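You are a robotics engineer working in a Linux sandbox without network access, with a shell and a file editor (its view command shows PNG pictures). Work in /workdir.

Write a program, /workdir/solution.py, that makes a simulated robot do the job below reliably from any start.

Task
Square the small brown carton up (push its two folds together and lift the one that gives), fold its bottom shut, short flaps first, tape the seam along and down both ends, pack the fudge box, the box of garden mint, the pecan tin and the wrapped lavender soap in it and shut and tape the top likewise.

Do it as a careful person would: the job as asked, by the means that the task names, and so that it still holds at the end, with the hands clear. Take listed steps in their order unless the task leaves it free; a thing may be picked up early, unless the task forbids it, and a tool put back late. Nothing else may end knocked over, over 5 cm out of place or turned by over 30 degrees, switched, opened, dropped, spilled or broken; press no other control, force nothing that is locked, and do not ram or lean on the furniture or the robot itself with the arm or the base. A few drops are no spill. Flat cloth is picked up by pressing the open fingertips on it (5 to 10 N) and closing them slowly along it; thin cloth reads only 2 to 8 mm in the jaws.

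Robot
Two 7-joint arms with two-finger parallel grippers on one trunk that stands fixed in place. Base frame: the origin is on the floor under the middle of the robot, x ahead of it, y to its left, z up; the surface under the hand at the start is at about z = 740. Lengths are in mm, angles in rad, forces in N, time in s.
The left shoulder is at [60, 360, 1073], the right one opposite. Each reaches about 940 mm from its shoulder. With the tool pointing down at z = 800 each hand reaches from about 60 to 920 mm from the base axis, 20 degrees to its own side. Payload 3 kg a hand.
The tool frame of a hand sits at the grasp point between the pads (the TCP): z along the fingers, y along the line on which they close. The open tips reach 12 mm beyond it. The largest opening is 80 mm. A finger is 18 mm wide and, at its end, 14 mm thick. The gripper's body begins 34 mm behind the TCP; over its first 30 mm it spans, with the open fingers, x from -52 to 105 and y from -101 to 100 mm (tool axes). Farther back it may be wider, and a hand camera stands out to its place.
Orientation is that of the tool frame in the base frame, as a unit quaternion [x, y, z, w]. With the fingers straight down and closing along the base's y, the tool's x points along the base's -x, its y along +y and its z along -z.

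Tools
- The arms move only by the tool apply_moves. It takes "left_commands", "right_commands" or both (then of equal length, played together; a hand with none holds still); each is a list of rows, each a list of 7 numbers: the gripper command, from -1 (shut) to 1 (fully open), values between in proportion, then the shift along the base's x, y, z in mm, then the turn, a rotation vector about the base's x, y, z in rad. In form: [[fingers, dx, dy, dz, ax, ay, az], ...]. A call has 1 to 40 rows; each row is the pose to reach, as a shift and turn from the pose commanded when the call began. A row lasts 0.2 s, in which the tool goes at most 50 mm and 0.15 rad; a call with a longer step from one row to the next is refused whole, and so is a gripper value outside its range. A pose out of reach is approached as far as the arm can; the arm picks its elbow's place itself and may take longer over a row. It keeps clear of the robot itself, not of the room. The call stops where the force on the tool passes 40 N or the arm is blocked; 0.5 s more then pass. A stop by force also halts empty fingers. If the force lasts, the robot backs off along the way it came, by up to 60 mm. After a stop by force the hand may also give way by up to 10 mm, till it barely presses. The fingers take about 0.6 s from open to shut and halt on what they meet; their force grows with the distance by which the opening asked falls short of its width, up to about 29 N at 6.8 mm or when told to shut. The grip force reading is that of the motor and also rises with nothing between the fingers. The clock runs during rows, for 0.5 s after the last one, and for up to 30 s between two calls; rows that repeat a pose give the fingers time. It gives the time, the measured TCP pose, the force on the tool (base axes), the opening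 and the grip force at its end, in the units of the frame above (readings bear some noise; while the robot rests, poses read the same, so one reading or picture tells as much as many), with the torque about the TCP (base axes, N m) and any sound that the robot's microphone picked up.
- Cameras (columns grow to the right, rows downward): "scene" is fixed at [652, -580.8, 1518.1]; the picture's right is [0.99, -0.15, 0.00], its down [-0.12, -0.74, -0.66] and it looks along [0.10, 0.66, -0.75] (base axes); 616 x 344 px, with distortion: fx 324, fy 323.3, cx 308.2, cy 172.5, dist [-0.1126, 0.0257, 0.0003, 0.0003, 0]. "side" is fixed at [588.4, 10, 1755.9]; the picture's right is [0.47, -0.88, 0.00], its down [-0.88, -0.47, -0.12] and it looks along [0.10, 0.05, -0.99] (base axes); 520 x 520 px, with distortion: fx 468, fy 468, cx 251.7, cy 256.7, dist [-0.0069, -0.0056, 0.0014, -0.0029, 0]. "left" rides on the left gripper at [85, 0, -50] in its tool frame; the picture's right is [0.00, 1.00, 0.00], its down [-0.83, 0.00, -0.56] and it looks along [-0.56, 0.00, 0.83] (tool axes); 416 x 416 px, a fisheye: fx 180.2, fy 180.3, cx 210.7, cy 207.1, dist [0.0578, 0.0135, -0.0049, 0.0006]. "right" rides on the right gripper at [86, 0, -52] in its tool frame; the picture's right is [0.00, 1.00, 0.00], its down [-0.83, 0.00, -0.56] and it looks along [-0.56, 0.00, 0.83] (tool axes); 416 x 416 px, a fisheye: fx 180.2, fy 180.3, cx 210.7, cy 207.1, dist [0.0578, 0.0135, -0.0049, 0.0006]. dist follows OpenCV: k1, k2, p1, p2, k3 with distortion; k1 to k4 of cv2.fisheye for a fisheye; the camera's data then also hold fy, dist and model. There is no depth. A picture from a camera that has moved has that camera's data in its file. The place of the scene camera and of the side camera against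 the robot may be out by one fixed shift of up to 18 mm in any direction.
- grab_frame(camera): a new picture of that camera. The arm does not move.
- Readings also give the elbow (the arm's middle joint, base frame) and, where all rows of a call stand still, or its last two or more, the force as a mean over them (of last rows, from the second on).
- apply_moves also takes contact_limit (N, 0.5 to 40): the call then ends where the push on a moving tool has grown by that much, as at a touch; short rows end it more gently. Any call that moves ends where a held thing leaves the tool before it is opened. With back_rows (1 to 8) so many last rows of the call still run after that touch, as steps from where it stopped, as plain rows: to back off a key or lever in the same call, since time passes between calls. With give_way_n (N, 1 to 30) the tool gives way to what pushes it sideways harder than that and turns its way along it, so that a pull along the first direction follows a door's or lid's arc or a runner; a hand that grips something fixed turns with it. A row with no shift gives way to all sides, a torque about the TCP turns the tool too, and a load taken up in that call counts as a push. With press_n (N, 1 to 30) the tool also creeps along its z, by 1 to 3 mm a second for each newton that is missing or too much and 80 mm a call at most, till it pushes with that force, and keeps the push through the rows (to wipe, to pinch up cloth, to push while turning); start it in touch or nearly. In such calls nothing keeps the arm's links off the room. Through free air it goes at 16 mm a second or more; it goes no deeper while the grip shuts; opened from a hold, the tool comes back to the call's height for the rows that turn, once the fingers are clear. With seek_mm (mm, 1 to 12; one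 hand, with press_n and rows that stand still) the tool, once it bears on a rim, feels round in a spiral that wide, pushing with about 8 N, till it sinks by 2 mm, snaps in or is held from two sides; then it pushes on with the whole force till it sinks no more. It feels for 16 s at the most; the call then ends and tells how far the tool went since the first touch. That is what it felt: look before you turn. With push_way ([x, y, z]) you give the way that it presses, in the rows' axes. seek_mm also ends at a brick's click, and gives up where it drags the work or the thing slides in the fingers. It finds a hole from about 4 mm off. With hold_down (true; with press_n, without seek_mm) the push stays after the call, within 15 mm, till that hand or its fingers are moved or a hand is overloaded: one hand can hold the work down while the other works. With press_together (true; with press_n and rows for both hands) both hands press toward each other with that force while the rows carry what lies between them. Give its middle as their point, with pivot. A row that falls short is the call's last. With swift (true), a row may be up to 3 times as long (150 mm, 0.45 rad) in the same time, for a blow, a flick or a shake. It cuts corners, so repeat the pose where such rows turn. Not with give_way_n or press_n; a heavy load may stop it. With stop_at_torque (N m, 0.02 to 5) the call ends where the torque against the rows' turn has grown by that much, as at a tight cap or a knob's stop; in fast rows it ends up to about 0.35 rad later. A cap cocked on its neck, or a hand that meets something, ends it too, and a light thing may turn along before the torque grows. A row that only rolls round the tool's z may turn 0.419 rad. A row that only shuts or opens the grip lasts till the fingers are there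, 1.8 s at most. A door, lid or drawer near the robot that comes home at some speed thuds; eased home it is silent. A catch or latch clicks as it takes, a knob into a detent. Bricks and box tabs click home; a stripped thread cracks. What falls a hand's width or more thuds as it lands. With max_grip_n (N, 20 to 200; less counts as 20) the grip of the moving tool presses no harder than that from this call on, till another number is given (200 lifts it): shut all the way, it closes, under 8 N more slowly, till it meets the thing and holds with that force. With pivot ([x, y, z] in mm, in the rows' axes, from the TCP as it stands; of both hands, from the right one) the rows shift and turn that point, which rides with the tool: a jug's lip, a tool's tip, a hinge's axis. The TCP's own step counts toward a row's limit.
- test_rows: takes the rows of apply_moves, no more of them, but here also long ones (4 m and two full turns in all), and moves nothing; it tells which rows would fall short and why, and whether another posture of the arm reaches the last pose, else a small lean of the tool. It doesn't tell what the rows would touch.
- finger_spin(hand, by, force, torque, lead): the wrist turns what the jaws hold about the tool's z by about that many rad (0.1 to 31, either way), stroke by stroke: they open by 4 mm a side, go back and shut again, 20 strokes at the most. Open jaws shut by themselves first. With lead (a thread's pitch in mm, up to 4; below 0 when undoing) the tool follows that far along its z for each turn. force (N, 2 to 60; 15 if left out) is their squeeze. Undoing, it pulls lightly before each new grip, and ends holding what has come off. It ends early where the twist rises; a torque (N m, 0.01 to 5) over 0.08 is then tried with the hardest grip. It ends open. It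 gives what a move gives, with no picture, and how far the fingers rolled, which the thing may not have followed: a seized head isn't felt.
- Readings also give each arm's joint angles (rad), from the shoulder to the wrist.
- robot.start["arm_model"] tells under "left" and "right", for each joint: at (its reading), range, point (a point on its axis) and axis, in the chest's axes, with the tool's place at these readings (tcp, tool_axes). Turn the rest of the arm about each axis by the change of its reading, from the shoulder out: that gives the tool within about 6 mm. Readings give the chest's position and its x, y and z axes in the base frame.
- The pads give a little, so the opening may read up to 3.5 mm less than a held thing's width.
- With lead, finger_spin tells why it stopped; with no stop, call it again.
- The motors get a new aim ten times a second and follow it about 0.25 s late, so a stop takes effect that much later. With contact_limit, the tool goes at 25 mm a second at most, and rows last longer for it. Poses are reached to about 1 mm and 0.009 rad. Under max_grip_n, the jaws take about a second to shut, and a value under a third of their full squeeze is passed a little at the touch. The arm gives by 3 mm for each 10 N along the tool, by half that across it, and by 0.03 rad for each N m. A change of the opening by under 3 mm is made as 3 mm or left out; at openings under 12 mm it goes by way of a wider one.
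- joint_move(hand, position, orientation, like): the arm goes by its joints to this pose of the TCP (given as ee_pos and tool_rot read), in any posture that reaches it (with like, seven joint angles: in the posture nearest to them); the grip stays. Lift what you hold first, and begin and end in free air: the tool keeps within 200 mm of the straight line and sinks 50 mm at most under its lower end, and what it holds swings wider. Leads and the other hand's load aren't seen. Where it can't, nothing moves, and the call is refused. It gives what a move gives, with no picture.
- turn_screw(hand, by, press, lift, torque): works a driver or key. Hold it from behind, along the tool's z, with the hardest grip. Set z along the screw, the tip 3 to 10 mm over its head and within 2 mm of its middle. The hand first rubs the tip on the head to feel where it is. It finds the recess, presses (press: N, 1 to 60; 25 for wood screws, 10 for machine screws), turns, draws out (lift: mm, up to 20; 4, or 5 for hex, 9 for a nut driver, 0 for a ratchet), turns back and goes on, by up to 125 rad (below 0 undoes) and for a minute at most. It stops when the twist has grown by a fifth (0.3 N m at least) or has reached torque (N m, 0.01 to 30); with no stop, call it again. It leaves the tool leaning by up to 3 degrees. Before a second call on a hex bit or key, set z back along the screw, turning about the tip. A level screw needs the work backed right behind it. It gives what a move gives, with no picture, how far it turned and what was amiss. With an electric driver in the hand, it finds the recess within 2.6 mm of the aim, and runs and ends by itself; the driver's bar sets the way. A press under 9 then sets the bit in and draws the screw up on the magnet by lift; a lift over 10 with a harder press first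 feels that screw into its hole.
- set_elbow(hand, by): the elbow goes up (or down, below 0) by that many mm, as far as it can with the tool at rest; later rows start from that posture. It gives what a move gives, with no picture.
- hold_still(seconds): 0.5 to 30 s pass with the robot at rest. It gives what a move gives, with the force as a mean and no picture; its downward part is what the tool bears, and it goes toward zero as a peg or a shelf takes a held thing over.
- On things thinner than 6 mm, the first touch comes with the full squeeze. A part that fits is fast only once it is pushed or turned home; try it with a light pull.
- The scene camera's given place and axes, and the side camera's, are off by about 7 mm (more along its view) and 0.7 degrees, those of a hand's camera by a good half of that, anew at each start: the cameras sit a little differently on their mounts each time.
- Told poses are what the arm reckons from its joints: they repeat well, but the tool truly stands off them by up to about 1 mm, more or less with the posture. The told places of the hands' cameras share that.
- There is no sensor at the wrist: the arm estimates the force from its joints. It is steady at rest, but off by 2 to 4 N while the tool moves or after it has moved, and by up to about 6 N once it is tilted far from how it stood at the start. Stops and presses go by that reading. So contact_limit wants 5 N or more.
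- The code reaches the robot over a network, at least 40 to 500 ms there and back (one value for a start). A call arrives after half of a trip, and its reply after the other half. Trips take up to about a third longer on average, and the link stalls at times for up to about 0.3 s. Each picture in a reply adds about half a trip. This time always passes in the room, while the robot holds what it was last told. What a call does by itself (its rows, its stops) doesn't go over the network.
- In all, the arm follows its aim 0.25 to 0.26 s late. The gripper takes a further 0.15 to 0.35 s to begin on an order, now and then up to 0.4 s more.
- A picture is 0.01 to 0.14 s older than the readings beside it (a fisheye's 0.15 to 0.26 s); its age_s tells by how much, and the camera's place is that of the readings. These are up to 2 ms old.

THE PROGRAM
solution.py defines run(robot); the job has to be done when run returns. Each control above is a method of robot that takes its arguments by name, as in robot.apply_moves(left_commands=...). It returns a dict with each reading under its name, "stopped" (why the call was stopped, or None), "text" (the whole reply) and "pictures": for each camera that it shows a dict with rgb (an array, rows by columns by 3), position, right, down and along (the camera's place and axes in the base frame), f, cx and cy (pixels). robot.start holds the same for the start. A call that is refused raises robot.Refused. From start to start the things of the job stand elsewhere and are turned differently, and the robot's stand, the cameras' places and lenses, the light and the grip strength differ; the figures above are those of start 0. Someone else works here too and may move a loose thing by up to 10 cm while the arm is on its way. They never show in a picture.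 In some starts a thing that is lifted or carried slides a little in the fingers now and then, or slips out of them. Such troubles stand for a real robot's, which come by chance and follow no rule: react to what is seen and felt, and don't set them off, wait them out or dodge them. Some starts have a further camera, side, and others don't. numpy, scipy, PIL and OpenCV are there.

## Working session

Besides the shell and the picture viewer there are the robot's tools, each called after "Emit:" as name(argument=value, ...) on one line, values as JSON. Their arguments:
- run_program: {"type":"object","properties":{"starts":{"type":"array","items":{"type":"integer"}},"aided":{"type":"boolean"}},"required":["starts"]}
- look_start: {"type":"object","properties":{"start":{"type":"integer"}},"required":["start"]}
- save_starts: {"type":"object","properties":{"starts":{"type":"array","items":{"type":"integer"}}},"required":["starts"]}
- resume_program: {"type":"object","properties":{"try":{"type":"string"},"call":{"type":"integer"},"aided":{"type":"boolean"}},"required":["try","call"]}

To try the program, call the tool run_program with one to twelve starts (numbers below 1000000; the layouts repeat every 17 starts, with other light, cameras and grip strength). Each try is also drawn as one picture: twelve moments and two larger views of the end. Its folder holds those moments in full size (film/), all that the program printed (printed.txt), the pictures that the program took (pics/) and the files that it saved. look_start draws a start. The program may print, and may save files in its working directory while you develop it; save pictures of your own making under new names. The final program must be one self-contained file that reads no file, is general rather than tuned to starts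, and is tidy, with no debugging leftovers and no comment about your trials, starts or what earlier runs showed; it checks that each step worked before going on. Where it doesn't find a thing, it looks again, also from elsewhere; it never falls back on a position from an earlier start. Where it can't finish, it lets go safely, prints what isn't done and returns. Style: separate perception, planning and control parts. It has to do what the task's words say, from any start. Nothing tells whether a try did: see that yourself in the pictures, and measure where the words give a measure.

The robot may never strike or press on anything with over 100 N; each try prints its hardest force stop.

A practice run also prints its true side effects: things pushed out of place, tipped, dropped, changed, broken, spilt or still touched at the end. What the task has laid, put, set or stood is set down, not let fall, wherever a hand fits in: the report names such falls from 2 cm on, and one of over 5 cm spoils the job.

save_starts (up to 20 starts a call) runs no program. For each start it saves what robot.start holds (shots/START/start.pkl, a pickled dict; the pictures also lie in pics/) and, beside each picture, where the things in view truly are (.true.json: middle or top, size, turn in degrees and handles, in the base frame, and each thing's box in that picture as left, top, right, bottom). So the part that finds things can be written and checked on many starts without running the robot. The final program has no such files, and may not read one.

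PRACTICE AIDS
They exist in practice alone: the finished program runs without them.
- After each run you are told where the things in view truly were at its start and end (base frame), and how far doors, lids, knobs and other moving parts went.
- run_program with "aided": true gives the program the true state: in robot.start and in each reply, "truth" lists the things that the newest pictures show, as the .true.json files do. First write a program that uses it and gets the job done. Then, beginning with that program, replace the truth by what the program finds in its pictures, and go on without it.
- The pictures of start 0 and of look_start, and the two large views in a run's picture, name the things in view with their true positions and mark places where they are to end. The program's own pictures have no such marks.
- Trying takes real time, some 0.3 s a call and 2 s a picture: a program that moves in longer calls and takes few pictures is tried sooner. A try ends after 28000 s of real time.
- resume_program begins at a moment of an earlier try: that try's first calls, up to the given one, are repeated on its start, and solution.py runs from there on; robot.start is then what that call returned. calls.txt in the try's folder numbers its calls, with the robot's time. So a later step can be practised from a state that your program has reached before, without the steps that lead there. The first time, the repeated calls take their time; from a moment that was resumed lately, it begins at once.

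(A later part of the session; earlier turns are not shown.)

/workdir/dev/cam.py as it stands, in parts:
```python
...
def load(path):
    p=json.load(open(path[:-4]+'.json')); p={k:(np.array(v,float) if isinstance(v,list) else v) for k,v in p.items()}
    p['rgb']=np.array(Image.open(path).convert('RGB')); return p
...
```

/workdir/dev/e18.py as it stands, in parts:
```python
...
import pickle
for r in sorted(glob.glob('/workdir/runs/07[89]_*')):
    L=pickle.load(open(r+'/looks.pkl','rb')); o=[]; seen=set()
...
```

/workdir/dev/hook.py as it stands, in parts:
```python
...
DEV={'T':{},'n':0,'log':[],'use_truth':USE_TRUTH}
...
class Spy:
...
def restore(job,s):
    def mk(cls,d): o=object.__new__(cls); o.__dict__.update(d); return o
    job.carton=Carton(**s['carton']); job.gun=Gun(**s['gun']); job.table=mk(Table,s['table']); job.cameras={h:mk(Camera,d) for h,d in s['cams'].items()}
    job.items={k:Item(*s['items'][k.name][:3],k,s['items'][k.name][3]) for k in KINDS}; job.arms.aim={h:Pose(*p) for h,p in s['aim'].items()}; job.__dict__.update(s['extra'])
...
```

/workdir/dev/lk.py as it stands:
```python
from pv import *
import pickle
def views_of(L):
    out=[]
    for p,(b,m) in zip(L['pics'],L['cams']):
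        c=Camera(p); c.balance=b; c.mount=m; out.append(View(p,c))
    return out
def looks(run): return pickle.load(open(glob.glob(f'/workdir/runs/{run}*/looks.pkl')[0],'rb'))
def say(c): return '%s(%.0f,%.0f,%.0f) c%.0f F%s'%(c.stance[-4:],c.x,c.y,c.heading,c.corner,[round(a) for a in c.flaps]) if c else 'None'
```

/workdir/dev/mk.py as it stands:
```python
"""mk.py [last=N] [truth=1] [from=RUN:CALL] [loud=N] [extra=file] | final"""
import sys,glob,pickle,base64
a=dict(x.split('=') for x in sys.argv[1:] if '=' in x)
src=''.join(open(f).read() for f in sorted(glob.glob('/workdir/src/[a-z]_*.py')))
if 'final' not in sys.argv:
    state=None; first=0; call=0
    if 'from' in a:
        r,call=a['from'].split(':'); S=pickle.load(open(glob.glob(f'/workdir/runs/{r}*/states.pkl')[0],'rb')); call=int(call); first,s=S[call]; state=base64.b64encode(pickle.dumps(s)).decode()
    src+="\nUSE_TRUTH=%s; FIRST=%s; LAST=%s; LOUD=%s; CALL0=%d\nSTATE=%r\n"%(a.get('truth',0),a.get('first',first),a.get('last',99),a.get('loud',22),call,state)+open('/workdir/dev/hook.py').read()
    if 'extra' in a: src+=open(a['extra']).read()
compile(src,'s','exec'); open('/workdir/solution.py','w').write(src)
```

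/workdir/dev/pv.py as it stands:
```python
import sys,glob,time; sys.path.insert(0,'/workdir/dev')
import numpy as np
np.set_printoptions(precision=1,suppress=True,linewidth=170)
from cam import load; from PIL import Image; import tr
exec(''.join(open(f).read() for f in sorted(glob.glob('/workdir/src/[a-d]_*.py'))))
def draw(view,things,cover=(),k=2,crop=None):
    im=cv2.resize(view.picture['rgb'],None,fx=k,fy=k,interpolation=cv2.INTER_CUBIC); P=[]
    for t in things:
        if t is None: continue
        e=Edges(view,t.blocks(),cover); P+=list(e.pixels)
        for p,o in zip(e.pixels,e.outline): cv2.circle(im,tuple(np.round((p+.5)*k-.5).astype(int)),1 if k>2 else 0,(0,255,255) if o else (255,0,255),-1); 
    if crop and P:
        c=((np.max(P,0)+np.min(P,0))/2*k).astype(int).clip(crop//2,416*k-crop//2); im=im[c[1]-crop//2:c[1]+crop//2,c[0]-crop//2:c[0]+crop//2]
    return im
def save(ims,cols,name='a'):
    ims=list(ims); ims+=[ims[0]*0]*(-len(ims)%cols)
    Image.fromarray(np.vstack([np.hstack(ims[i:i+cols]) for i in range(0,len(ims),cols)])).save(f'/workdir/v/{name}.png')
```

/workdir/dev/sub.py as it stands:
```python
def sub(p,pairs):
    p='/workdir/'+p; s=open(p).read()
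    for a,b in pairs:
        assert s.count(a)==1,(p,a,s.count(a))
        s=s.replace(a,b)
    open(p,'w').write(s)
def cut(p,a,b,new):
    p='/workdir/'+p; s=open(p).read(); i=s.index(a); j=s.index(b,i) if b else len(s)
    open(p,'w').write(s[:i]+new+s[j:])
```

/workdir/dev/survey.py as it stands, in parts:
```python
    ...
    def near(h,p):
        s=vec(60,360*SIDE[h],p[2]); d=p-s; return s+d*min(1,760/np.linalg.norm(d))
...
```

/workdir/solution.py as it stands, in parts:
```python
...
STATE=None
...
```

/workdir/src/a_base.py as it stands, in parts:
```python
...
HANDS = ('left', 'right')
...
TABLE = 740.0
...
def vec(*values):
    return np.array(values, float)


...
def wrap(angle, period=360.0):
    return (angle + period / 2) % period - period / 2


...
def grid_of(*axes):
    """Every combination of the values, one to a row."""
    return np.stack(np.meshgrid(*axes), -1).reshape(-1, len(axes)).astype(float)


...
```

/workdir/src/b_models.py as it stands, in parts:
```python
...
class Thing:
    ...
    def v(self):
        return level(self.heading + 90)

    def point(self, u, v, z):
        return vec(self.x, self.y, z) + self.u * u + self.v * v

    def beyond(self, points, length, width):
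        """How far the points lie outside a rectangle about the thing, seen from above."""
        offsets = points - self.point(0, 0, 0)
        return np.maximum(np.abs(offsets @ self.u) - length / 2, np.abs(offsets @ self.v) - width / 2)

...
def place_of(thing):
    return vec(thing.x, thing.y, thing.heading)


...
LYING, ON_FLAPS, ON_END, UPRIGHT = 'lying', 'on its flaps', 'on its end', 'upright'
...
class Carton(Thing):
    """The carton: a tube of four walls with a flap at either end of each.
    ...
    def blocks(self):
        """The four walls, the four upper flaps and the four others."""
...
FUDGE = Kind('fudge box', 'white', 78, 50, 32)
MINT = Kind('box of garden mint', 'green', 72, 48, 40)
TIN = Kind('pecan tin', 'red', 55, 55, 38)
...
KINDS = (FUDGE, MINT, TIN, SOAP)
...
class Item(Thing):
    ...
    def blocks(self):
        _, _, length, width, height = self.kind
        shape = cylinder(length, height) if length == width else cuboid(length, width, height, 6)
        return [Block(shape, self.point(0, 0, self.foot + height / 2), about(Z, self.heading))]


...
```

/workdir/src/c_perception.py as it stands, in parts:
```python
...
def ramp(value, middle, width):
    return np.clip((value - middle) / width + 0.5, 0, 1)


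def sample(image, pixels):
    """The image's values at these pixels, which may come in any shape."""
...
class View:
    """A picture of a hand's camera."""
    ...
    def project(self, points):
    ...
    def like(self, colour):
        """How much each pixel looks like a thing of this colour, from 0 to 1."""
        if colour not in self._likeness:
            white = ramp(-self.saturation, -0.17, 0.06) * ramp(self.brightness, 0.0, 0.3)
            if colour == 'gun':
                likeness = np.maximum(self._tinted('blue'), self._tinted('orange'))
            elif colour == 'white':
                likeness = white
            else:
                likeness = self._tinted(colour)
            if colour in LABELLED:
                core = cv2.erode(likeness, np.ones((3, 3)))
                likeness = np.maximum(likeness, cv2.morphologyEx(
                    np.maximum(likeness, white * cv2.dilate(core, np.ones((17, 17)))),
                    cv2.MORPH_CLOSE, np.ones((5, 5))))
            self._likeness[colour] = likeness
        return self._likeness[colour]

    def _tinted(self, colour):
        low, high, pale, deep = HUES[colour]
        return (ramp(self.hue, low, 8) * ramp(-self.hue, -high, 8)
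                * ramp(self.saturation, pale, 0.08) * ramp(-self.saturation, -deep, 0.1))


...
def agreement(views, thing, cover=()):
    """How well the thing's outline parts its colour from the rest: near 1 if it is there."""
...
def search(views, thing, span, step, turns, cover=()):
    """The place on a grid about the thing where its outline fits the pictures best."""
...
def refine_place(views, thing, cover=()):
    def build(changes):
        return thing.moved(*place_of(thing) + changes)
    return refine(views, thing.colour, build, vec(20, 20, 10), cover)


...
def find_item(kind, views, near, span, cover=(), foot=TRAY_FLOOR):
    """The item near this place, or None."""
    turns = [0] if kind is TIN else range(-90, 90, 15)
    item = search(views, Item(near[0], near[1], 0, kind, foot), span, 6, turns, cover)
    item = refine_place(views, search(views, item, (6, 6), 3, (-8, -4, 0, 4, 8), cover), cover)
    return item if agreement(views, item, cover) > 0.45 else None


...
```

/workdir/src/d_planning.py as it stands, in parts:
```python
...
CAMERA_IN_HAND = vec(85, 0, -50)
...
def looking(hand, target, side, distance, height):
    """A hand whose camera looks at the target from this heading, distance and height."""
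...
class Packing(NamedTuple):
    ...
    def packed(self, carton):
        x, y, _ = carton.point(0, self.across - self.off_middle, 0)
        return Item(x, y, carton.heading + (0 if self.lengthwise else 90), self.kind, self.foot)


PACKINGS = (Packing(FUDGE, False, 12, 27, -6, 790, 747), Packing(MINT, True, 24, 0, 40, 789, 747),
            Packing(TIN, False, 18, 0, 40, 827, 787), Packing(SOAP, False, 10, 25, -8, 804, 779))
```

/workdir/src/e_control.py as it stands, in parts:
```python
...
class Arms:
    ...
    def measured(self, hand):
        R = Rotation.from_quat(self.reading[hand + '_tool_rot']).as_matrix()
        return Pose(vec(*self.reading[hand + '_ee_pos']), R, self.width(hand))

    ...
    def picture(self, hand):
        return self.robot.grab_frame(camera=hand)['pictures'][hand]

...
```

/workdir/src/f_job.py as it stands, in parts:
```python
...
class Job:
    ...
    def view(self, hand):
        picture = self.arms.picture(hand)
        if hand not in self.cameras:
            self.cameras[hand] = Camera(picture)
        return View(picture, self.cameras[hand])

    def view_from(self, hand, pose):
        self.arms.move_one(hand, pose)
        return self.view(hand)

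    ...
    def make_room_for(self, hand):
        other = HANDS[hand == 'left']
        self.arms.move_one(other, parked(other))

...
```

```bash
cd /workdir/dev; cat > e19.py <<'EOF'
from lk import *
ims=[]
for run,n,kind in (('079_start14',304,MINT),('079_start8',257,MINT)):
    l=[l for l in looks(run) if l['n']==n][0]; vs=views_of(l); t=l['T'][kind.name]
    it=find_item(kind,vs,t['centre'],(30,30)); tt=Item(*t['centre'][:2],it.heading+wrap(t['yaw']-it.heading,90),kind); print(place_of(it),place_of(tt),t['size'] if 'size' in t else t)
    ims+=[draw(vs[1],[it],k=4,crop=400),draw(vs[1],[tt],k=4,crop=400)]
for run,n in (('079_start14',196),('079_start14',198),('079_start11',None)):
  for l in looks(run):
    if l.get('kind')==FUDGE.name and len(l['pics'])==1 and (l['n']==n or n is None and len(ims)<8):
        vs=views_of(l); t=l['T'][FUDGE.name]; tt=Item(*t['centre'][:2],t['yaw'],FUDGE,747); print(l['n'],t['yaw']); ims.append(draw(vs[0],[tt],k=3,crop=400))
save(ims[:8],4)
EOF
python e19.py
```

```text
[528.2 225.    5.7] [524. 225.   6.] [72.0, 48.0, 40.0]
[640.8 160.5  53.8] [641. 157.  54.] [72.0, 48.0, 40.0]
196 -2.0
198 -2.0
12 79.0
176 -10.0
```

View /workdir/v/a.png

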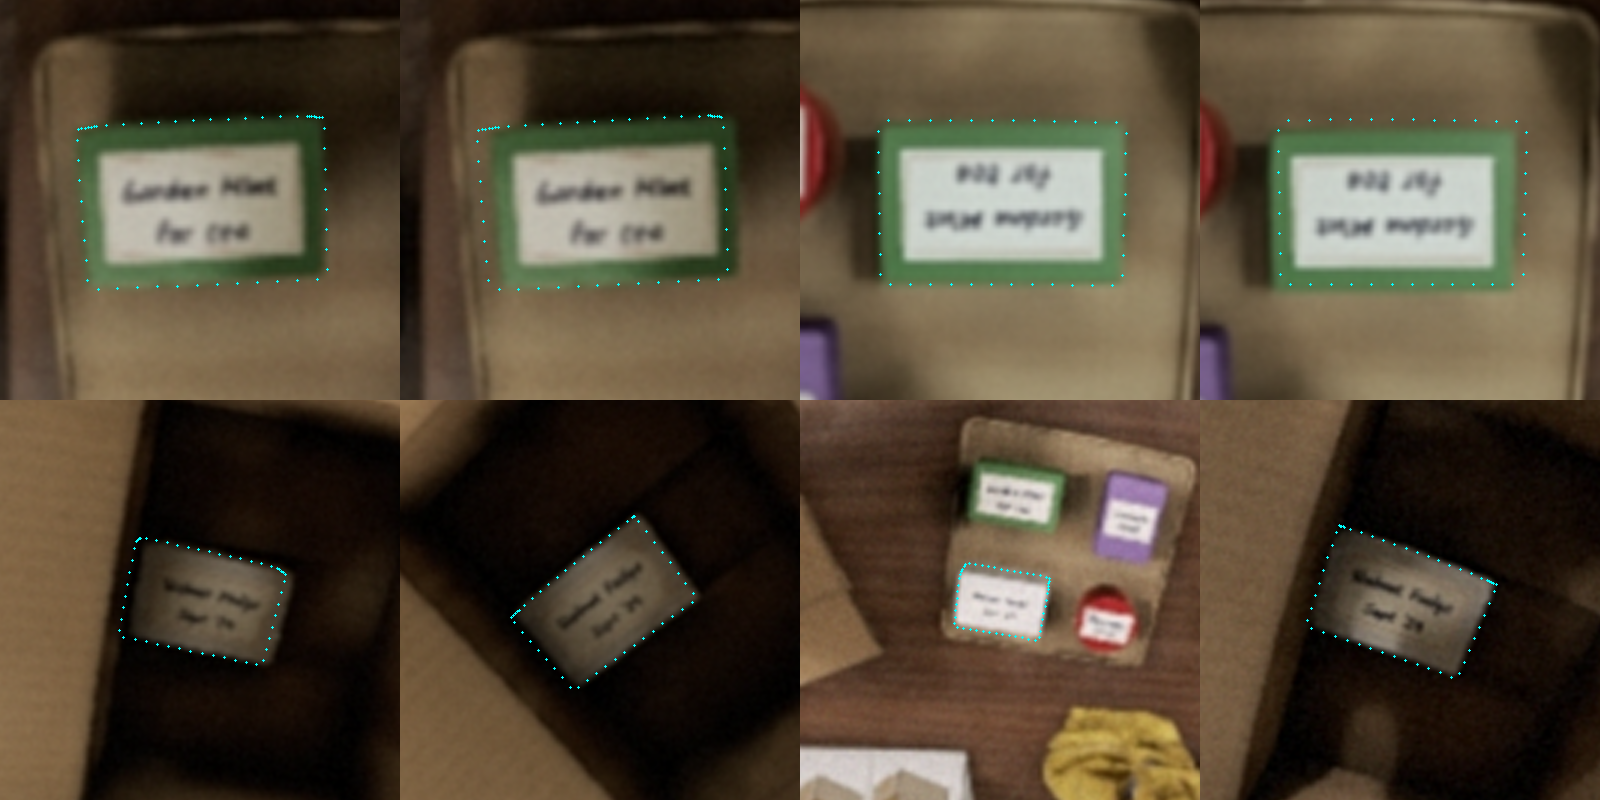

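```bash
cd /workdir/dev; cat > e20.py <<'EOF'
from lk import *
ims=[]
for run in ('079_start14','079_start8','079_start11','078_start0'):
    l=[l for l in looks(run) if l.get('kind')==MINT.name and len(l['pics'])==2][0]; v=views_of(l)[1]
    im=cv2.resize(v.picture['rgb'][216:416],None,fx=2,fy=2,interpolation=cv2.INTER_CUBIC)
    R=np.column_stack([v.told_axes@vec(0,-.83,-.56),v.told_axes[:,0],v.told_axes@vec(0,-.56,.83)]); tcp=v.picture['position']-R@CAMERA_IN_HAND
    for x,y,z in grid_of((-9,9),(-40,40),(12,-6)):
        p=v.project(tcp+R@vec(x,y,z)); cv2.circle(im,(int(p[0]*2+.5),int((p[1]-216)*2+.5)),2,(0,255,255),-1)
    ims.append(im)
save(ims,2)
EOF
python e20.py
```

```text
(no output)
```

View /workdir/v/a.png

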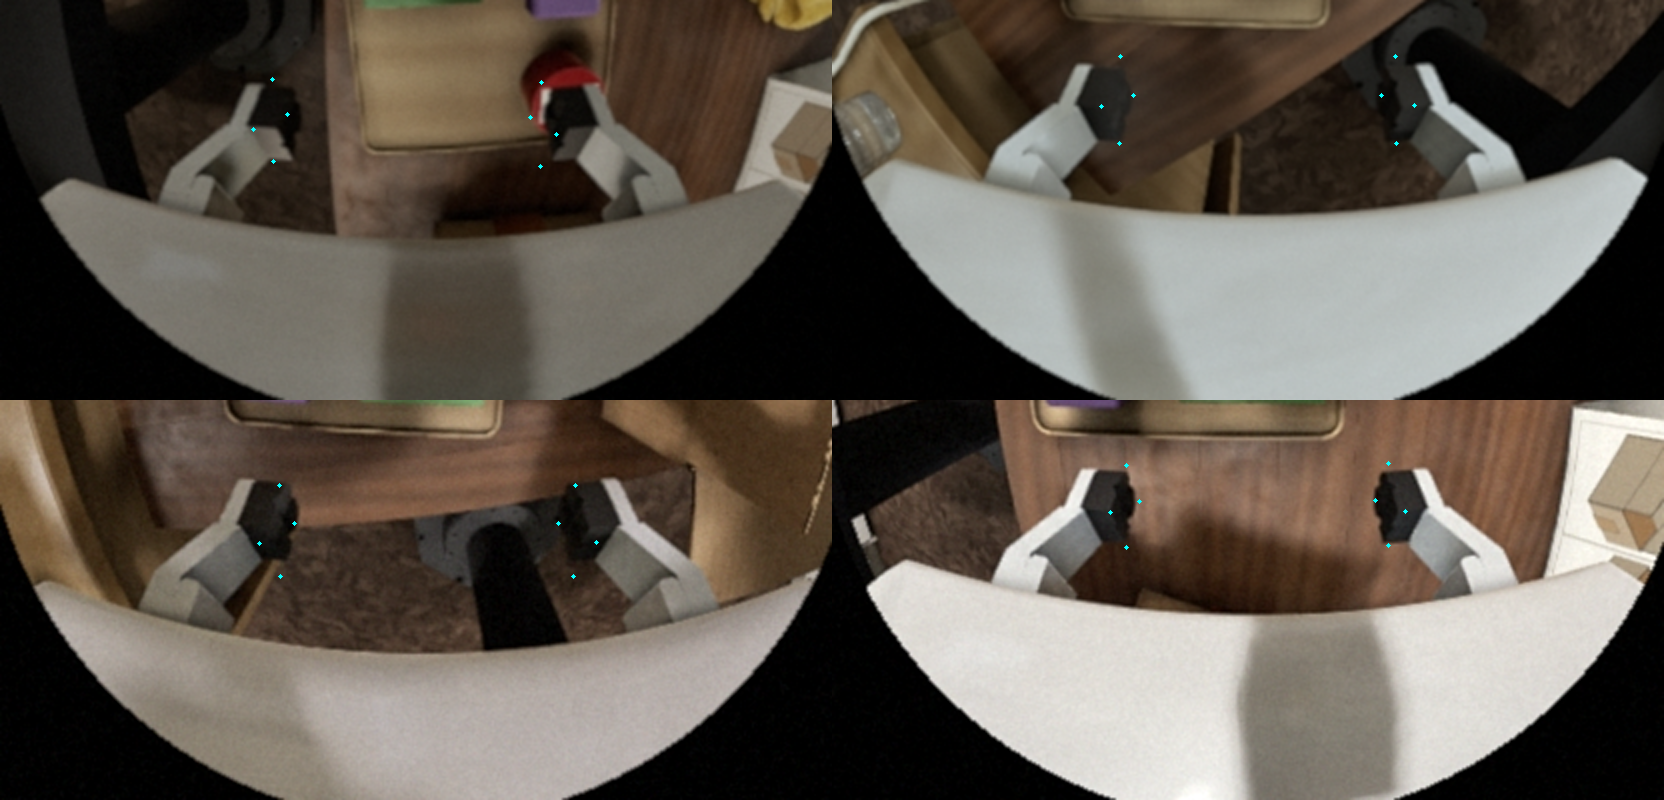

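```bash
cd /workdir/dev; cat > e21.py <<'EOF'
from lk import *
import copy
def lit(view,carton,mode):
    floor=np.array([carton.point(u,v,TABLE+8) for u,v in grid_of((-90,-75,-60,60,75,90),range(-50,51,20))])
    shade=np.median(sample(view.rgb,view.project(floor)),0)+2
    flaps=np.array([b.centre for b in carton.blocks()[6:8]]); light=sample(view.rgb,view.project(flaps)).mean(0)+2
    cam=copy.copy(view.camera); g=(light/shade)**mode; cam.balance=(cam.balance*g).astype(np.float32)
    v=View(view.picture,cam); v.brightness=v.brightness-np.median(sample(v.brightness,v.project(floor)))-0.4
    return v,shade,light
ims=[]
for r in sorted(glob.glob('/workdir/runs/07[89]_*')):
    L=pickle.load(open(r+'/looks.pkl','rb')); o=[]; seen=set(); c=None
    for l in L:
        if l.get('truth'): c=Carton(**l['truth'])
        if l.get('what')=='find_item' and len(l['pics'])==1 and c and c.stance==UPRIGHT and l['kind'] not in seen:
            k=[p.kind.name for p in PACKINGS].index(l['kind']); t=l['T'][l['kind']]
            if c.beyond(vec(*t['centre']),200,140)>0: continue
            seen.add(l['kind']); v=views_of(l)[0]; s=''
            for mode in (0,1):
                w=lit(v,c,mode)[0] if mode else v
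                for p in PACKINGS[k:k+2]:
                    it=p.packed(c); it=refine_place([w],search([w],it,(24,24),4,(-8,0,8),c.blocks()),c.blocks()); s+=' %2d'%(100*agreement([w],it,c.blocks()))
                    if mode and p is PACKINGS[k] and r[-2:] in('14','t6','13'): ims.append(cv2.resize(np.clip(w.rgb*.6,0,255).astype(np.uint8)[60:300,90:330],(360,360)))
                s+=' /' if not mode else ''
            o.append(s)
    if o: print(r[-11:],*o,sep=' |')
save(ims[:12],4)
EOF
python e21.py
```

```text
/078_start0 | 98  0 /  0  0 | 67  0 / 64  1 | 44  0 / 24 -1 | 76 / 25
078_start10 | 51  0 /  0 28
078_start15 | 52  0 /  4  0 | 65  0 / 11  0 | 60  0 / 37  9 | 94 /  8
/078_start3 | 63  0 /  8 10 | 60  0 / 27  0 | 48  0 / 16 14 | 84 /  0
/078_start4 | 56  0 / -13  0 | 48  0 / 10  0 | 65  0 /  8 21 | 84 / 16
/078_start6 | 50  0 /  4 45 | 79  0 / 20  0 | 56  0 / 24 21 | 71 / 15
/078_start7 | 49  0 / -8  8 | 64  0 / 28  0 | 56  0 / 25 13 | 72 / 10
/078_start9 | 68  0 /  0 24 | 60  0 / 40  0 | 24  0 / 34 17 | 75 / 12
/079_start1 | 53  0 / 10  5 | 66  2 / 49  6 | 48  0 / 52  0
079_start10 | 52  0 /  2 14 | 64  0 / 54  0 | 62  0 / 43  2 | 92 / 39
079_start11 | 30  0 /  0  7 | 87  1 / 59  1 | 48  0 / 52  1 | 72 / 33
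079_start13 | 70  0 / -1 12 | 62  0 / 58  0 | 40  0 / 51  2 | 69 / 13
079_start14 | 44  0 /  0 23
079_start16 | 52  0 /  0 26 | 78  0 / 42  0 | 50  0 / 15 -10 | 68 / 18
/079_start2 | 50  0 /  2 23 | 50  0 / 50  1 | 60  0 / 31  2 | 72 / 29
/079_start8 | 53  0 / -2 26
```

View /workdir/v/a.png

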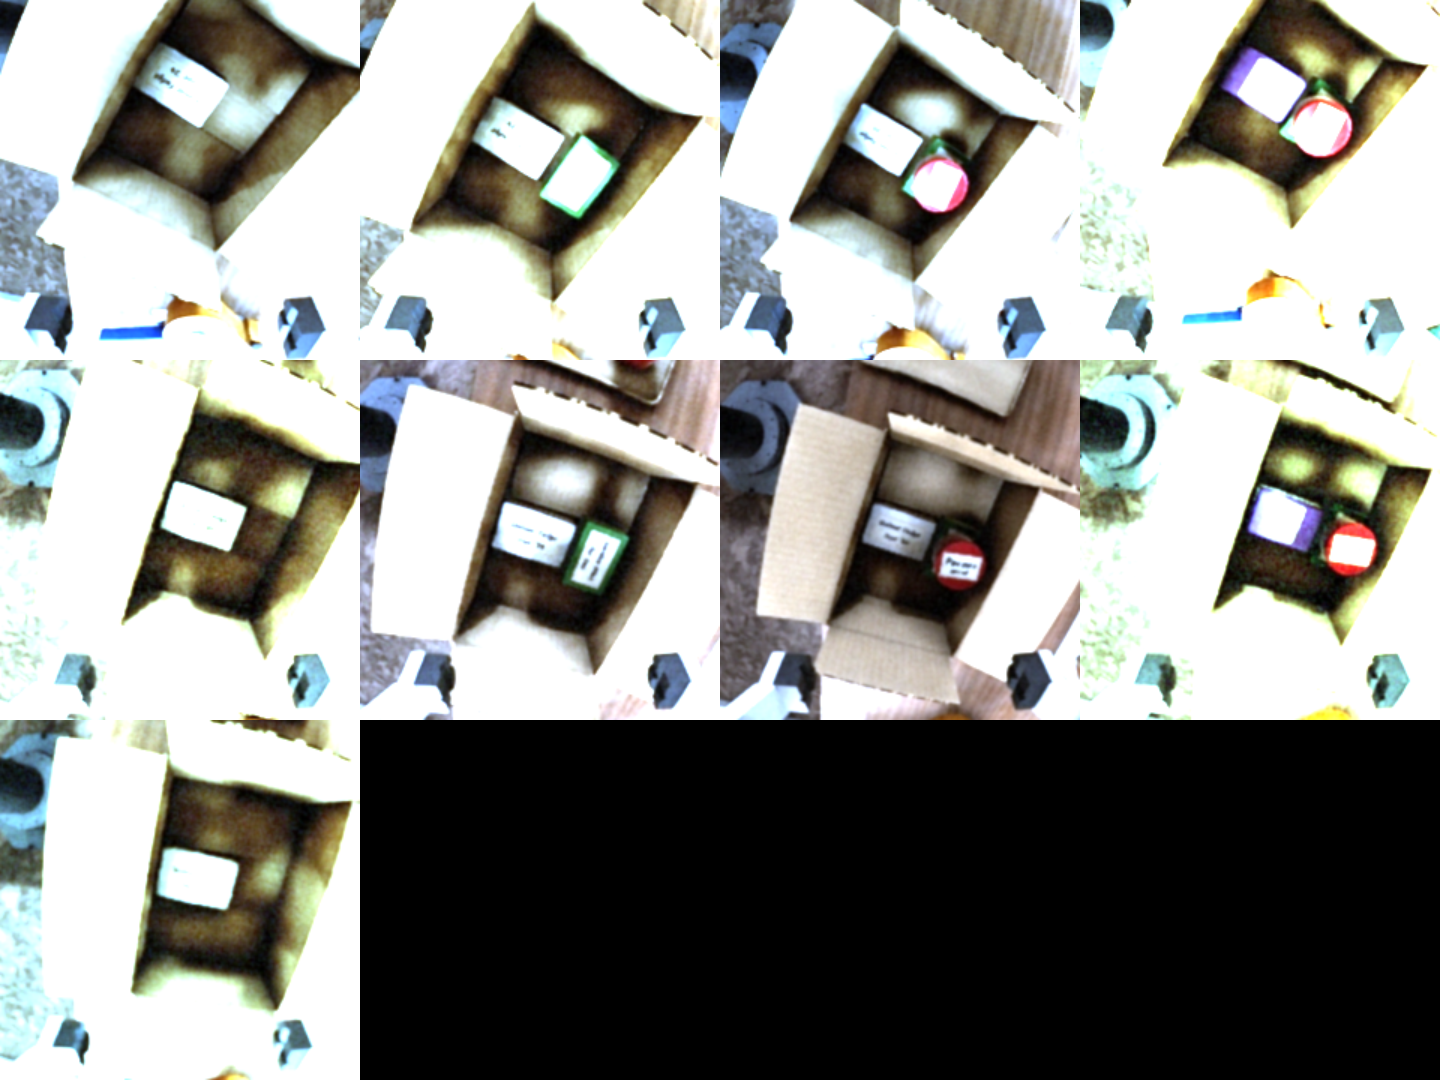

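```bash
cd /workdir/dev; cat > e21.py <<'EOF'
from lk import *
pos={};neg={};out={}
def fi(kind,views,near,span,cover,foot):
    turns = [0] if kind is TIN else range(-90, 90, 15)
    item = search(views, Item(near[0], near[1], 0, kind, foot), span, 6, turns, cover)
    item = refine_place(views, search(views, item, (6, 6), 3, (-8, -4, 0, 4, 8), cover), cover)
    return round(100*agreement(views,item,cover))
for r in sorted(glob.glob('/workdir/runs/07[89]_*')):
    L=pickle.load(open(r+'/looks.pkl','rb')); seen=set(); c=None; empty=None
    for l in L:
        if l.get('truth'):
            c=Carton(**l['truth'])
            if not seen and c.stance==UPRIGHT and c.flaps[2]<-50: empty=(views_of(l)[0],c)
        if l.get('what')=='find_item' and l['kind'] in l['T']:
            k=[p.kind.name for p in PACKINGS].index(l['kind']); t=l['T'][l['kind']]
            inside=c and c.stance==UPRIGHT and c.beyond(vec(*t['centre']),200,140)<0
            if len(l['pics'])==1 and inside and l['kind'] not in seen:
                seen.add(l['kind']); v=views_of(l)[0]
                for j,p in enumerate(PACKINGS):
                    if j in(k,k+1): it=p.packed(c); (pos if j==k else neg).setdefault(j,[]).append(fi(p.kind,[v],place_of(it),(42,42),c.blocks(),it.foot))
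                if k==0: it=PACKINGS[0].packed(empty[1]); neg.setdefault(0,[]).append(fi(FUDGE,[empty[0]],place_of(it),(42,42),empty[1].blocks(),it.foot))
for j in range(4): print(j,'pos',sorted(pos[j]),'neg',sorted(neg[j]))
EOF
python e21.py; cd ..; cat runs/07[89]*/printed.txt | grep -E "^  (udge|den m|ecan|can tin|der soap).* a[01]" | grep "744.0" | sed 's/.* a\([0-9.]*\) err \[\(.*\)\] (.*/\1 \2/' | sort | head -24 | tr '\n' ';'
```

```text
0 pos [26, 28, 30, 41, 44, 51, 51, 51, 52, 53, 53, 56, 63, 68, 69, 99] neg [3, 49, 55, 57, 58, 60, 62, 62, 63, 64, 64, 64, 68, 69, 70, 75]
1 pos [53, 60, 61, 63, 64, 65, 65, 66, 66, 67, 71, 73, 78] neg [0, 0, 0, 0, 0, 0, 0, 0, 0, 0, 0, 0, 0, 2, 11, 14]
2 pos [24, 40, 44, 44, 47, 48, 48, 49, 51, 56, 58, 58, 61] neg [0, 0, 0, 0, 0, 0, 0, 0, 0, 1, 2, 3, 4]
3 pos [67, 68, 71, 71, 72, 73, 75, 77, 85, 88, 93, 95] neg [0, 0, 0, 0, 0, 0, 0, 0, 0, 0, 0, 0, 0]
0.46 -24.    1.5  -0.8;0.49 19.2  8.8  7.2;0.50 321.  211.3   7.4;0.50 321.9 211.5   7.1;0.50 322.7 207.9   6.4;0.51  2.8 -0.2 -1. ;0.51 -0.  -1.4 -0.5;0.51 20.5 -8.5 -0.6;0.51 321.1 209.4   7. ;0.52  0.7 -0.5  0. ;0.52 18.  -3.7  1.2;0.52 321.2 211.2   7.1;0.52 322.4 207.7   6.1;0.52 323.6 207.4   7.1;0.53  2.1 -0.1 -0.5;0.53 320.8 211.6   5.3;0.53 321.2 211.1   7.4;0.55  10.4 -19.1   0.8;0.55 12.3  5.6  3.8;0.55 2.8 2.3 0.5;0.56 -1.  -2.  -0.8;0.56 -2.7 -1.6  0.3;0.56 12.2  3.8 35.1;0.57  7.1 -0.3  3.2;
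```

```bash
cd /workdir/dev; cat > e22.py <<'EOF'
from lk import *
def white(v):
    def around(im): return cv2.GaussianBlur(im,(0,0),18)
    return ramp(np.maximum(0.17,0.7*around(v.saturation))-v.saturation,0,0.06)*ramp(v.brightness-np.minimum(0,around(v.brightness)),0,0.3)
def fi(kind,views,near,span,cover,foot):
    item = search(views, Item(near[0], near[1], 0, kind, foot), span, 6, range(-90, 90, 15), cover)
    item = refine_place(views, search(views, item, (6, 6), 3, (-8, -4, 0, 4, 8), cover), cover)
    return item,round(100*agreement(views,item,cover))
ims=[]
for r in sorted(glob.glob('/workdir/runs/07[89]_*')):
    L=pickle.load(open(r+'/looks.pkl','rb')); c=None; o=[]
    for l in L:
        if l.get('truth'): c=Carton(**l['truth'])
        if l.get('kind')==FUDGE.name:
            t=l['T'][FUDGE.name]; vs=views_of(l)
            for v in vs: v._likeness['white']=white(v)
            if c and c.stance==UPRIGHT and c.beyond(vec(*t['centre']),200,140)<0:
                it=PACKINGS[0].packed(c); f,a=fi(FUDGE,vs,place_of(it),(42,42),c.blocks(),747)
                o+=['in',a,'%.0f'%math.dist((f.x,f.y),t['centre'][:2]),'neg',[fi(FUDGE,vs,c.point(u,0,0),(12,12),c.blocks(),747)[1] for u in (-72,72)]]
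                ims.append((vs[0].like('white')*255).astype(np.uint8)[60:300,90:330]); break
            f,a=fi(FUDGE,vs,(680,220) if len(vs)==1 else t['centre'],(220,220) if len(vs)==1 else (120,120),(),744); o+=[a,'%.0f'%math.dist((f.x,f.y),t['centre'][:2]),'|']
    print(r[-11:],*o)
save(ims,6)
EOF
python e22.py
```

```text
/078_start0 95 4 | 93 2 | in 99 2 neg [-4, 6]
078_start10 99 3 | 100 3 | in 71 2 neg [-23, -17]
078_start11 91 1 |
078_start12 77 7 |
078_start13 99 1 |
078_start14 95 3 |
078_start15 98 2 | 99 2 | in 93 1 neg [-18, 5]
/078_start3 99 1 | 99 1 | in 80 3 neg [0, 4]
/078_start4 90 4 | 91 1 | in 83 2 neg [-5, 4]
/078_start6 99 3 | 99 1 | in 70 1 neg [0, 2]
/078_start7 99 2 | 98 1 | in 75 0 neg [-9, 2]
/078_start9 91 3 | 95 4 | in 79 3 neg [-1, 5]
/079_start1 96 3 | 100 1 | in 96 2 neg [0, 8]
079_start10 99 2 | 100 4 | in 75 2 neg [0, -18]
079_start11 92 1 | 99 0 | in 73 1 neg [-5, -19]
079_start12 79 7 |
079_start13 99 0 | 99 4 | in 92 0 neg [1, -7]
079_start14 96 2 | 98 2 | in 73 5 neg [-24, -18]
079_start16 99 5 | 96 3 | in 87 3 neg [-18, -9]
/079_start2 97 7 | 98 1 | in 71 3 neg [15, -17]
/079_start5 92 4 |
/079_start8 98 4 | 95 3 | in 66 3 neg [-6, -20]
```

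View /workdir/v/a.png

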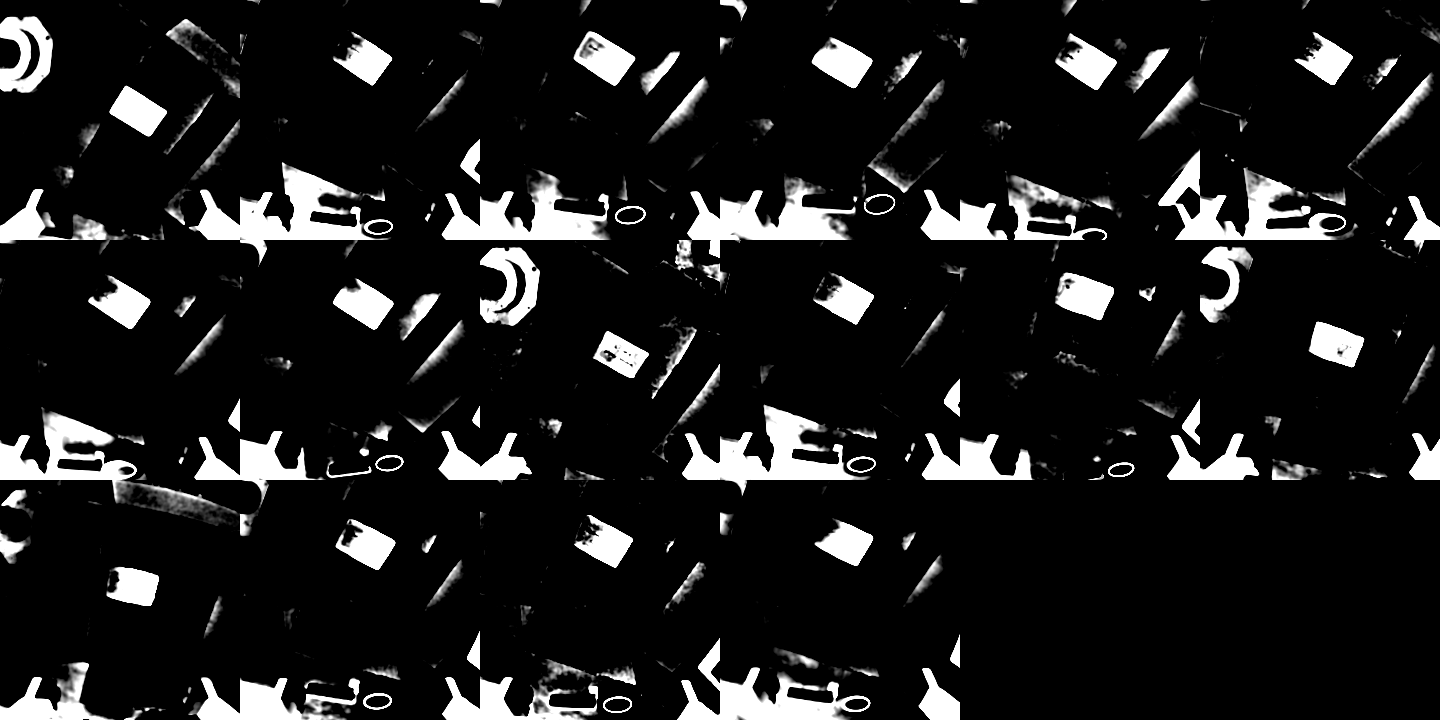

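```bash
cd /workdir/dev; cat > t.py <<'EOF'
from sub import *
sub('src/c_perception.py',[("""            white = ramp(-self.saturation, -0.17, 0.06) * ramp(self.brightness, 0.0, 0.3)
""","""            white = self._whitish()
"""),("""    def _tinted(self, colour):""","""    def _whitish(self):
        \"\"\"White, or in a shadow at least paler and brighter than what is around it.\"\"\"
        saturation, brightness = (cv2.GaussianBlur(image, (0, 0), 18)
                                  for image in (self.saturation, self.brightness))
        return (ramp(np.maximum(0.17, 0.7 * saturation), self.saturation, 0.06)
                * ramp(self.brightness, np.minimum(0, brightness), 0.3))

    def _tinted(self, colour):""")])
EOF
python t.py; cat >> e21.py <<'EOF'
for r in sorted(glob.glob('/workdir/runs/07[89]_*')):
    for l in pickle.load(open(r+'/looks.pkl','rb')):
        if l.get('what')=='find_item' and l['kind'] in l['T'] and l['T'][l['kind']]['foot_top_z'][0]==744 and l['T'][l['kind']]['centre'][1]>20 and (l['n']<13 or len(l['pics'])==2):
            k=[k for k in KINDS if k.name==l['kind']][0]; out.setdefault((k.colour,len(l['pics'])),[]).append(fi(k,views_of(l),l['T'][k.name]['centre'],(18,18),(),744))
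for k,v in out.items(): print(k,sorted(v)[:8])
EOF
python e21.py; cd ..; for r in runs/07[89]*; do echo -n "$(basename $r) "; grep -B3 -A1 '== 2' $r/printed.txt | grep -o 'true .*) c[0-9]*' | tr '\n' ' '; echo; done
```

```text
0 pos [66, 70, 71, 71, 73, 73, 75, 75, 79, 80, 83, 87, 92, 93, 96, 99] neg [50, 59, 62, 64, 64, 65, 65, 66, 66, 67, 69, 73, 74, 74, 75, 83]
1 pos [51, 52, 57, 59, 60, 63, 63, 64, 66, 66, 66, 67, 77] neg [0, 0, 0, 0, 0, 0, 0, 0, 0, 0, 0, 0, 0, 2, 11, 14]
2 pos [38, 42, 44, 51, 52, 52, 54, 54, 56, 57, 60, 61, 62] neg [0, 0, 0, 0, 0, 0, 0, 0, 0, 1, 2, 3, 4]
3 pos [54, 65, 67, 70, 71, 71, 71, 72, 74, 88, 93, 95] neg [0, 0, 0, 0, 0, 0, 0, 0, 0, 0, 0, 0, 0]
('white', 1) [77, 78, 90, 90, 91, 92, 92, 95]
('green', 1) [56, 60, 68, 80, 86, 88, 90, 91]
('red', 1) [55, 62, 63, 67, 67, 73, 74, 75]
('purple', 1) [56, 62, 68, 68, 73, 74, 75, 75]
('white', 2) [91, 93, 95, 95, 96, 98, 98, 98]
('green', 2) [93, 94, 94, 96, 96, 96, 96, 97]
('red', 2) [32, 45, 67, 77, 79, 80, 81, 84]
('purple', 2) [70, 74, 74, 78, 79, 81, 85, 86]
078_start0 true ying(655,-207,-90) c79 true laps(682,-105,-90) c78 
078_start10 true ying(649,-229,-90) c80 true laps(620,-115,-90) c83 
078_start11 true ying(659,-248,-84) c82 
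078_start12 true ying(703,-230,-90) c82 
078_start13 
078_start14 true ying(650,-229,-91) c37 true ying(650,-293,-91) c80 
078_start15 true ying(651,-209,-90) c80 true laps(620,-114,-90) c84 
078_start3 true ying(652,-186,-89) c80 true laps(630,-118,-90) c85 
078_start4 true ying(652,-217,-90) c80 true laps(620,-112,-90) c81 
078_start6 true ying(649,-208,-90) c79 true laps(620,-114,-90) c83 
078_start7 true ying(652,-209,-89) c81 true laps(621,-110,-90) c81 
078_start9 true ying(651,-206,-90) c80 true laps(628,-114,-90) c84 
079_start1 true ying(655,-217,-94) c80 true laps(681,-124,-90) c77 
079_start10 true ying(648,-169,-93) c80 true laps(620,-108,-90) c79 
079_start11 true ying(651,-191,-93) c81 true laps(630,-113,-90) c82 
079_start12 true ying(700,-208,-93) c80 
079_start13 true ying(649,-197,-94) c80 true laps(633,-112,-90) c81 
079_start14 true ying(634,-162,-99) c80 true laps(621,-109,-90) c78 
079_start16 true ying(651,-176,-93) c80 true laps(621,-109,-90) c79 
079_start2 true ying(651,-176,-95) c80 true laps(620,-113,-90) c82 
079_start5 true ying(653,-71,-92) c80 true laps(626,-91,-90) c66 
079_start8 true ying(649,-187,-94) c79 true laps(621,-117,-90) c84 
```

```bash
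cd /workdir; cat > dev/x.py <<'EOF'

def run(robot):
    job=Job(Spy(robot)); restore(job,pickle.loads(base64.b64decode(STATE))); arms=job.arms
    arms.aim={h:arms.measured(h) for h in HANDS}
    job.make_room_for('right')
    ims=[]
    for side in (180,230,130):
        v=job.view_from('right',looking('right',vec(771,-289,790),side,90,220)); ims.append(cv2.resize(v.picture['rgb'][40:300,78:338],(520,520),interpolation=cv2.INTER_CUBIC))
    print(DEV['T']['blue tape gun'])
    cv2.imwrite('edge.png',np.hstack(ims)[...,::-1])
    print('.'*3000)
EOF
python - <<'EOF'
import pickle
S=pickle.load(open('/workdir/runs/079_start16/states.pkl','rb')); print(list(S))
EOF
python dev/mk.py from=079_start16:372 extra=dev/x.py
```

```text
[12, 20, 28, 47, 56, 63, 73, 80, 131, 146, 155, 166, 185, 219, 222, 237, 262, 287, 290, 309, 312, 331, 334, 342, 354, 365, 372]
```

Emit:
resume_program(try="079_start16", call=392, aided=true)

```text
start 16: the program crashed; ended at 972 s after 2 calls; force stops 0; side effects: none; picture: runs/081_start16/film.png
truly, at the start (base frame, mm): small brown carton middle [607.0, -87.0, 742.0], turned -6.0 degrees; fudge box middle [634.0, 135.0, 760.0], turned 46.0 degrees; small brown carton inside top [602.0, -131.0, 818.0], turned -6.0 degrees; box of garden mint middle [562.0, 204.0, 764.0], turned 46.0 degrees; pecan tin middle [701.0, 205.0, 763.0], turned 46.0 degrees; wrapped lavender soap middle [633.0, 271.0, 757.0], turned 46.0 degrees; small brown carton left bottom flap middle [568.0, -168.0, 748.0], turned to 0.0 degrees (shut 90.0, open 0.0); small brown carton front bottom flap middle [597.0, -175.0, 742.0], turned to 0.0 degrees (shut 90.0, open 0.0); wooden gift tray middle [629.0, 202.0, 745.0], turned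 46.0 degrees; small brown carton left wall middle [577.0, -84.0, 748.0], turned to 2.0 degrees (shut 90.0, open 0.0); small brown carton back bottom flap middle [746.0, -191.0, 751.0], turned to 0.0 degrees (shut 90.0, open 0.0); small brown carton back wall middle [756.0, -102.0, 751.0], turned to 178.0 degrees (shut 90.0, open 0.0); small brown carton left top flap middle [586.0, 1.0, 748.0], turned to 0.0 degrees (shut 90.0, open 0.0); lid middle [650.0, 560.0, 1010.0], turned 90.0 degrees; small brown carton front top flap middle [616.0, 2.0, 742.0], turned to 0.0 degrees (shut 90.0, open 0.0); water bottle middle [650.0, 560.0, 906.0], turned 90.0 degrees
truly, at the end (base frame, mm): small brown carton middle [594.0, -208.0, 792.0], turned 160.0 degrees; fudge box middle [613.0, -160.0, 759.0], turned -111.0 degrees; small brown carton inside top [621.0, -136.0, 748.0], turned 160.0 degrees; box of garden mint middle [633.0, -98.0, 767.0], turned 159.0 degrees; pecan tin middle [633.0, -98.0, 806.0], turned 129.0 degrees; wrapped lavender soap middle [607.0, -161.0, 788.0], turned 159.0 degrees; blue tape gun middle [771.0, -289.0, 789.0], turned -169.0 degrees; small brown carton left top flap middle [682.0, -160.0, 839.0], turned to 90.0 degrees (shut 90.0, open 0.0); small brown carton front top flap middle [603.0, -184.0, 872.0], turned to 40.9 degrees (shut 90.0, open 0.0); small brown carton left wall middle [718.0, -171.0, 792.0], turned to 87.6 degrees (shut 90.0, open 0.0); small brown carton back top flap middle [633.0, -85.0, 872.0], turned to 41.6 degrees (shut 90.0, open 0.0); small brown carton left bottom flap middle [682.0, -160.0, 745.0], turned to 89.7 degrees (shut 90.0, open 0.0); lid middle [650.0, 560.0, 1010.0], turned 90.0 degrees; carton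 leaflet middle [989.0, -95.0, 873.0], turned -81.0 degrees; small brown carton right top flap middle [554.0, -109.0, 839.0], turned to 90.0 degrees (shut 90.0, open 0.0); small brown carton front bottom flap middle [607.0, -172.0, 742.0], turned to 90.0 degrees (shut 90.0, open 0.0)
truly, parts that move: small brown carton left bottom flap turns from 90 (shut) to 0 (open) degrees: 0 at the start, 0 to 148.9 on the way, 89.7 at the end; small brown carton front bottom flap turns from 90 (shut) to 0 (open) degrees: 0 at the start, -1.5 to 90.3 on the way, 90 at the end; small brown carton left wall turns from 90 (shut) to 0 (open) degrees: 2 at the start, 2 to 135 on the way, 87.6 at the end; small brown carton back bottom flap turns from 90 (shut) to 0 (open) degrees: 0 at the start, -1.5 to 90.3 on the way, 90 at the end; small brown carton back wall turns from 90 (shut) to 0 (open) degrees: 178 at the start, 45 to 178 on the way, 92.4 at the end; small brown carton left top flap turns from 90 (shut) to 0 (open) degrees: 0 at the start, -1.5 to 148.7 on the way, 90 at the end; small brown carton front top flap turns from 90 (shut) to 0 (open) degrees: 0 at the start, -121.9 to 89.8 on the way, 40.9 at the end; small brown carton back top flap turns from 90 (shut) to 0 (open) degrees: 0 at the start, -121.5 to 90.3 on the way, 41.6 at the end
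    #374 view_from:1311 F[0 2 1][ 0 -1  1] w79.6,80.0  right hand out of reach, approached as far as the arm can: row 7 (row 7: joint 7 at its end (1 is at the shoul
Traceback (most recent call last):
  File "solution.py", line 1925, in run
    v=job.view_from('right',looking('right',vec(771,-289,790),side,90,220)); ims.append(cv2.resize(v.picture['rgb'][40:300,78:338],(520,520),interpolation=cv2.INTER_CUBIC))
  File "solution.py", line 1311, in view_from
    self.arms.move_one(hand, pose)
    ~~~~~~~~~~~~~~~~~~^^^^^^^^^^^^
  File "solution.py", line 1200, in move_one
    return self.move(**{hand: way}, **options)
           ~~~~~~~~~^^^^^^^^^^^^^^^^^^^^^^^^^^
  File "solution.py", line 1196, in move
    raise Trouble(fault)
<run_path>.Trouble: a hand could not reach its place
```

```bash
cd /workdir; grep -n "_whitish" src/c_perception.py; grep -n "def travel\|def swing" src/e_control.py; ls runs | tail -3; python - <<'EOF'
import json,glob
for s in (0,1,5,8,10,12,16):
    T={}
    for f in glob.glob(f'/workdir/shots/{s}/*.true.json')+glob.glob(f'/workdir/shots/{s}/pics/*.true.json'):
        d=json.load(open(f)); d=d if isinstance(d,list) else d.get('things',d)
        for t in d: T[t['name']]=t
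    print(s,[(n[:14],t.get('centre'),t.get('size'),t.get('yaw')) for n,t in T.items() if 'small brown' not in n and t.get('centre') and t['centre'][1]<60 and t['centre'][2]>735])
EOF
```

```text
70:            white = self._whitish()
85:    def _whitish(self):
13:def swing_and_twist(hand, R):
079_start8
080_start12
081_start16
0 [('blue tape gun', [783.0, -437.0, 769.0], [307.0, 125.0, 58.0], -3.0)]
1 []
5 []
8 []
10 [('blue tape gun', [684.0, -480.0, 769.0], [307.0, 125.0, 58.0], -1.0)]
12 []
16 []
```

```bash
cd /workdir; python - <<'EOF'
import pickle,glob
R={s:f'runs/078_start{s}' for s in (0,3,4,6,7,9,15)}; R.update({s:f'runs/079_start{s}' for s in (1,2,5,8,10,11,12,13,14,16)})
for s,r in sorted(R.items()):
    L=pickle.load(open(r+'/looks.pkl','rb')); T={}
    for l in L[:8]: 
        for k,v in l['T'].items(): T.setdefault(k,v)
    e=[x for x in pickle.load(open(r+'/states.pkl','rb')).values()][0][1]['table']['edge']
    print(s,int(e),*['%s %s %s|'%(n[-8:],[int(x) for x in t['centre']],t.get('yaw')) for n,t in T.items() if 'small brown' not in n and t.get('centre') and t['centre'][1]<40 and t['centre'][2]>735 and t['centre'][0]<1200 and t['centre'][1]>-900])
print({k:v for k,v in T.items() if 'leaflet' in k or 'gun' in k})
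EOF
```

```text
0 556 tape gun [783, -437, 769] -3.0|
1 556 tape gun [762, -558, 769] 11.0|
2 456 tape gun [671, -483, 769] 10.0|
3 504 tape gun [706, -380, 769] 8.0|
4 456 tape gun [664, -506, 769] 1.0|  leaflet [984, -193, 873] -96.0|
5 456 tape gun [694, -333, 769] 6.0|
6 456 tape gun [651, -460, 769] 19.0|
7 456 tape gun [640, -494, 769] 7.0|
8 456 tape gun [665, -482, 769] -3.0|
9 504 tape gun [720, -474, 769] 27.0|
10 456 tape gun [684, -480, 769] -1.0|
11 504 tape gun [748, -552, 769] 31.0|
12 604 tape gun [839, -503, 769] -8.0|
13 508 tape gun [732, -529, 769] 4.0|
14 456 tape gun [687, -500, 769] -14.0|  leaflet [1007, -70, 873] -83.0|
15 456 tape gun [688, -417, 769] -1.0|
16 456 tape gun [664, -464, 769] -4.0|
{'blue tape gun': {'name': 'blue tape gun', 'centre': [664.0, -464.0, 769.0], 'size': [307.0, 125.0, 58.0], 'yaw': -4.0, 'tilt': 0, 'foot_top_z': [740.0, 798.0], 'handles': [[569.0, -475.0, 769.0]]}}
```

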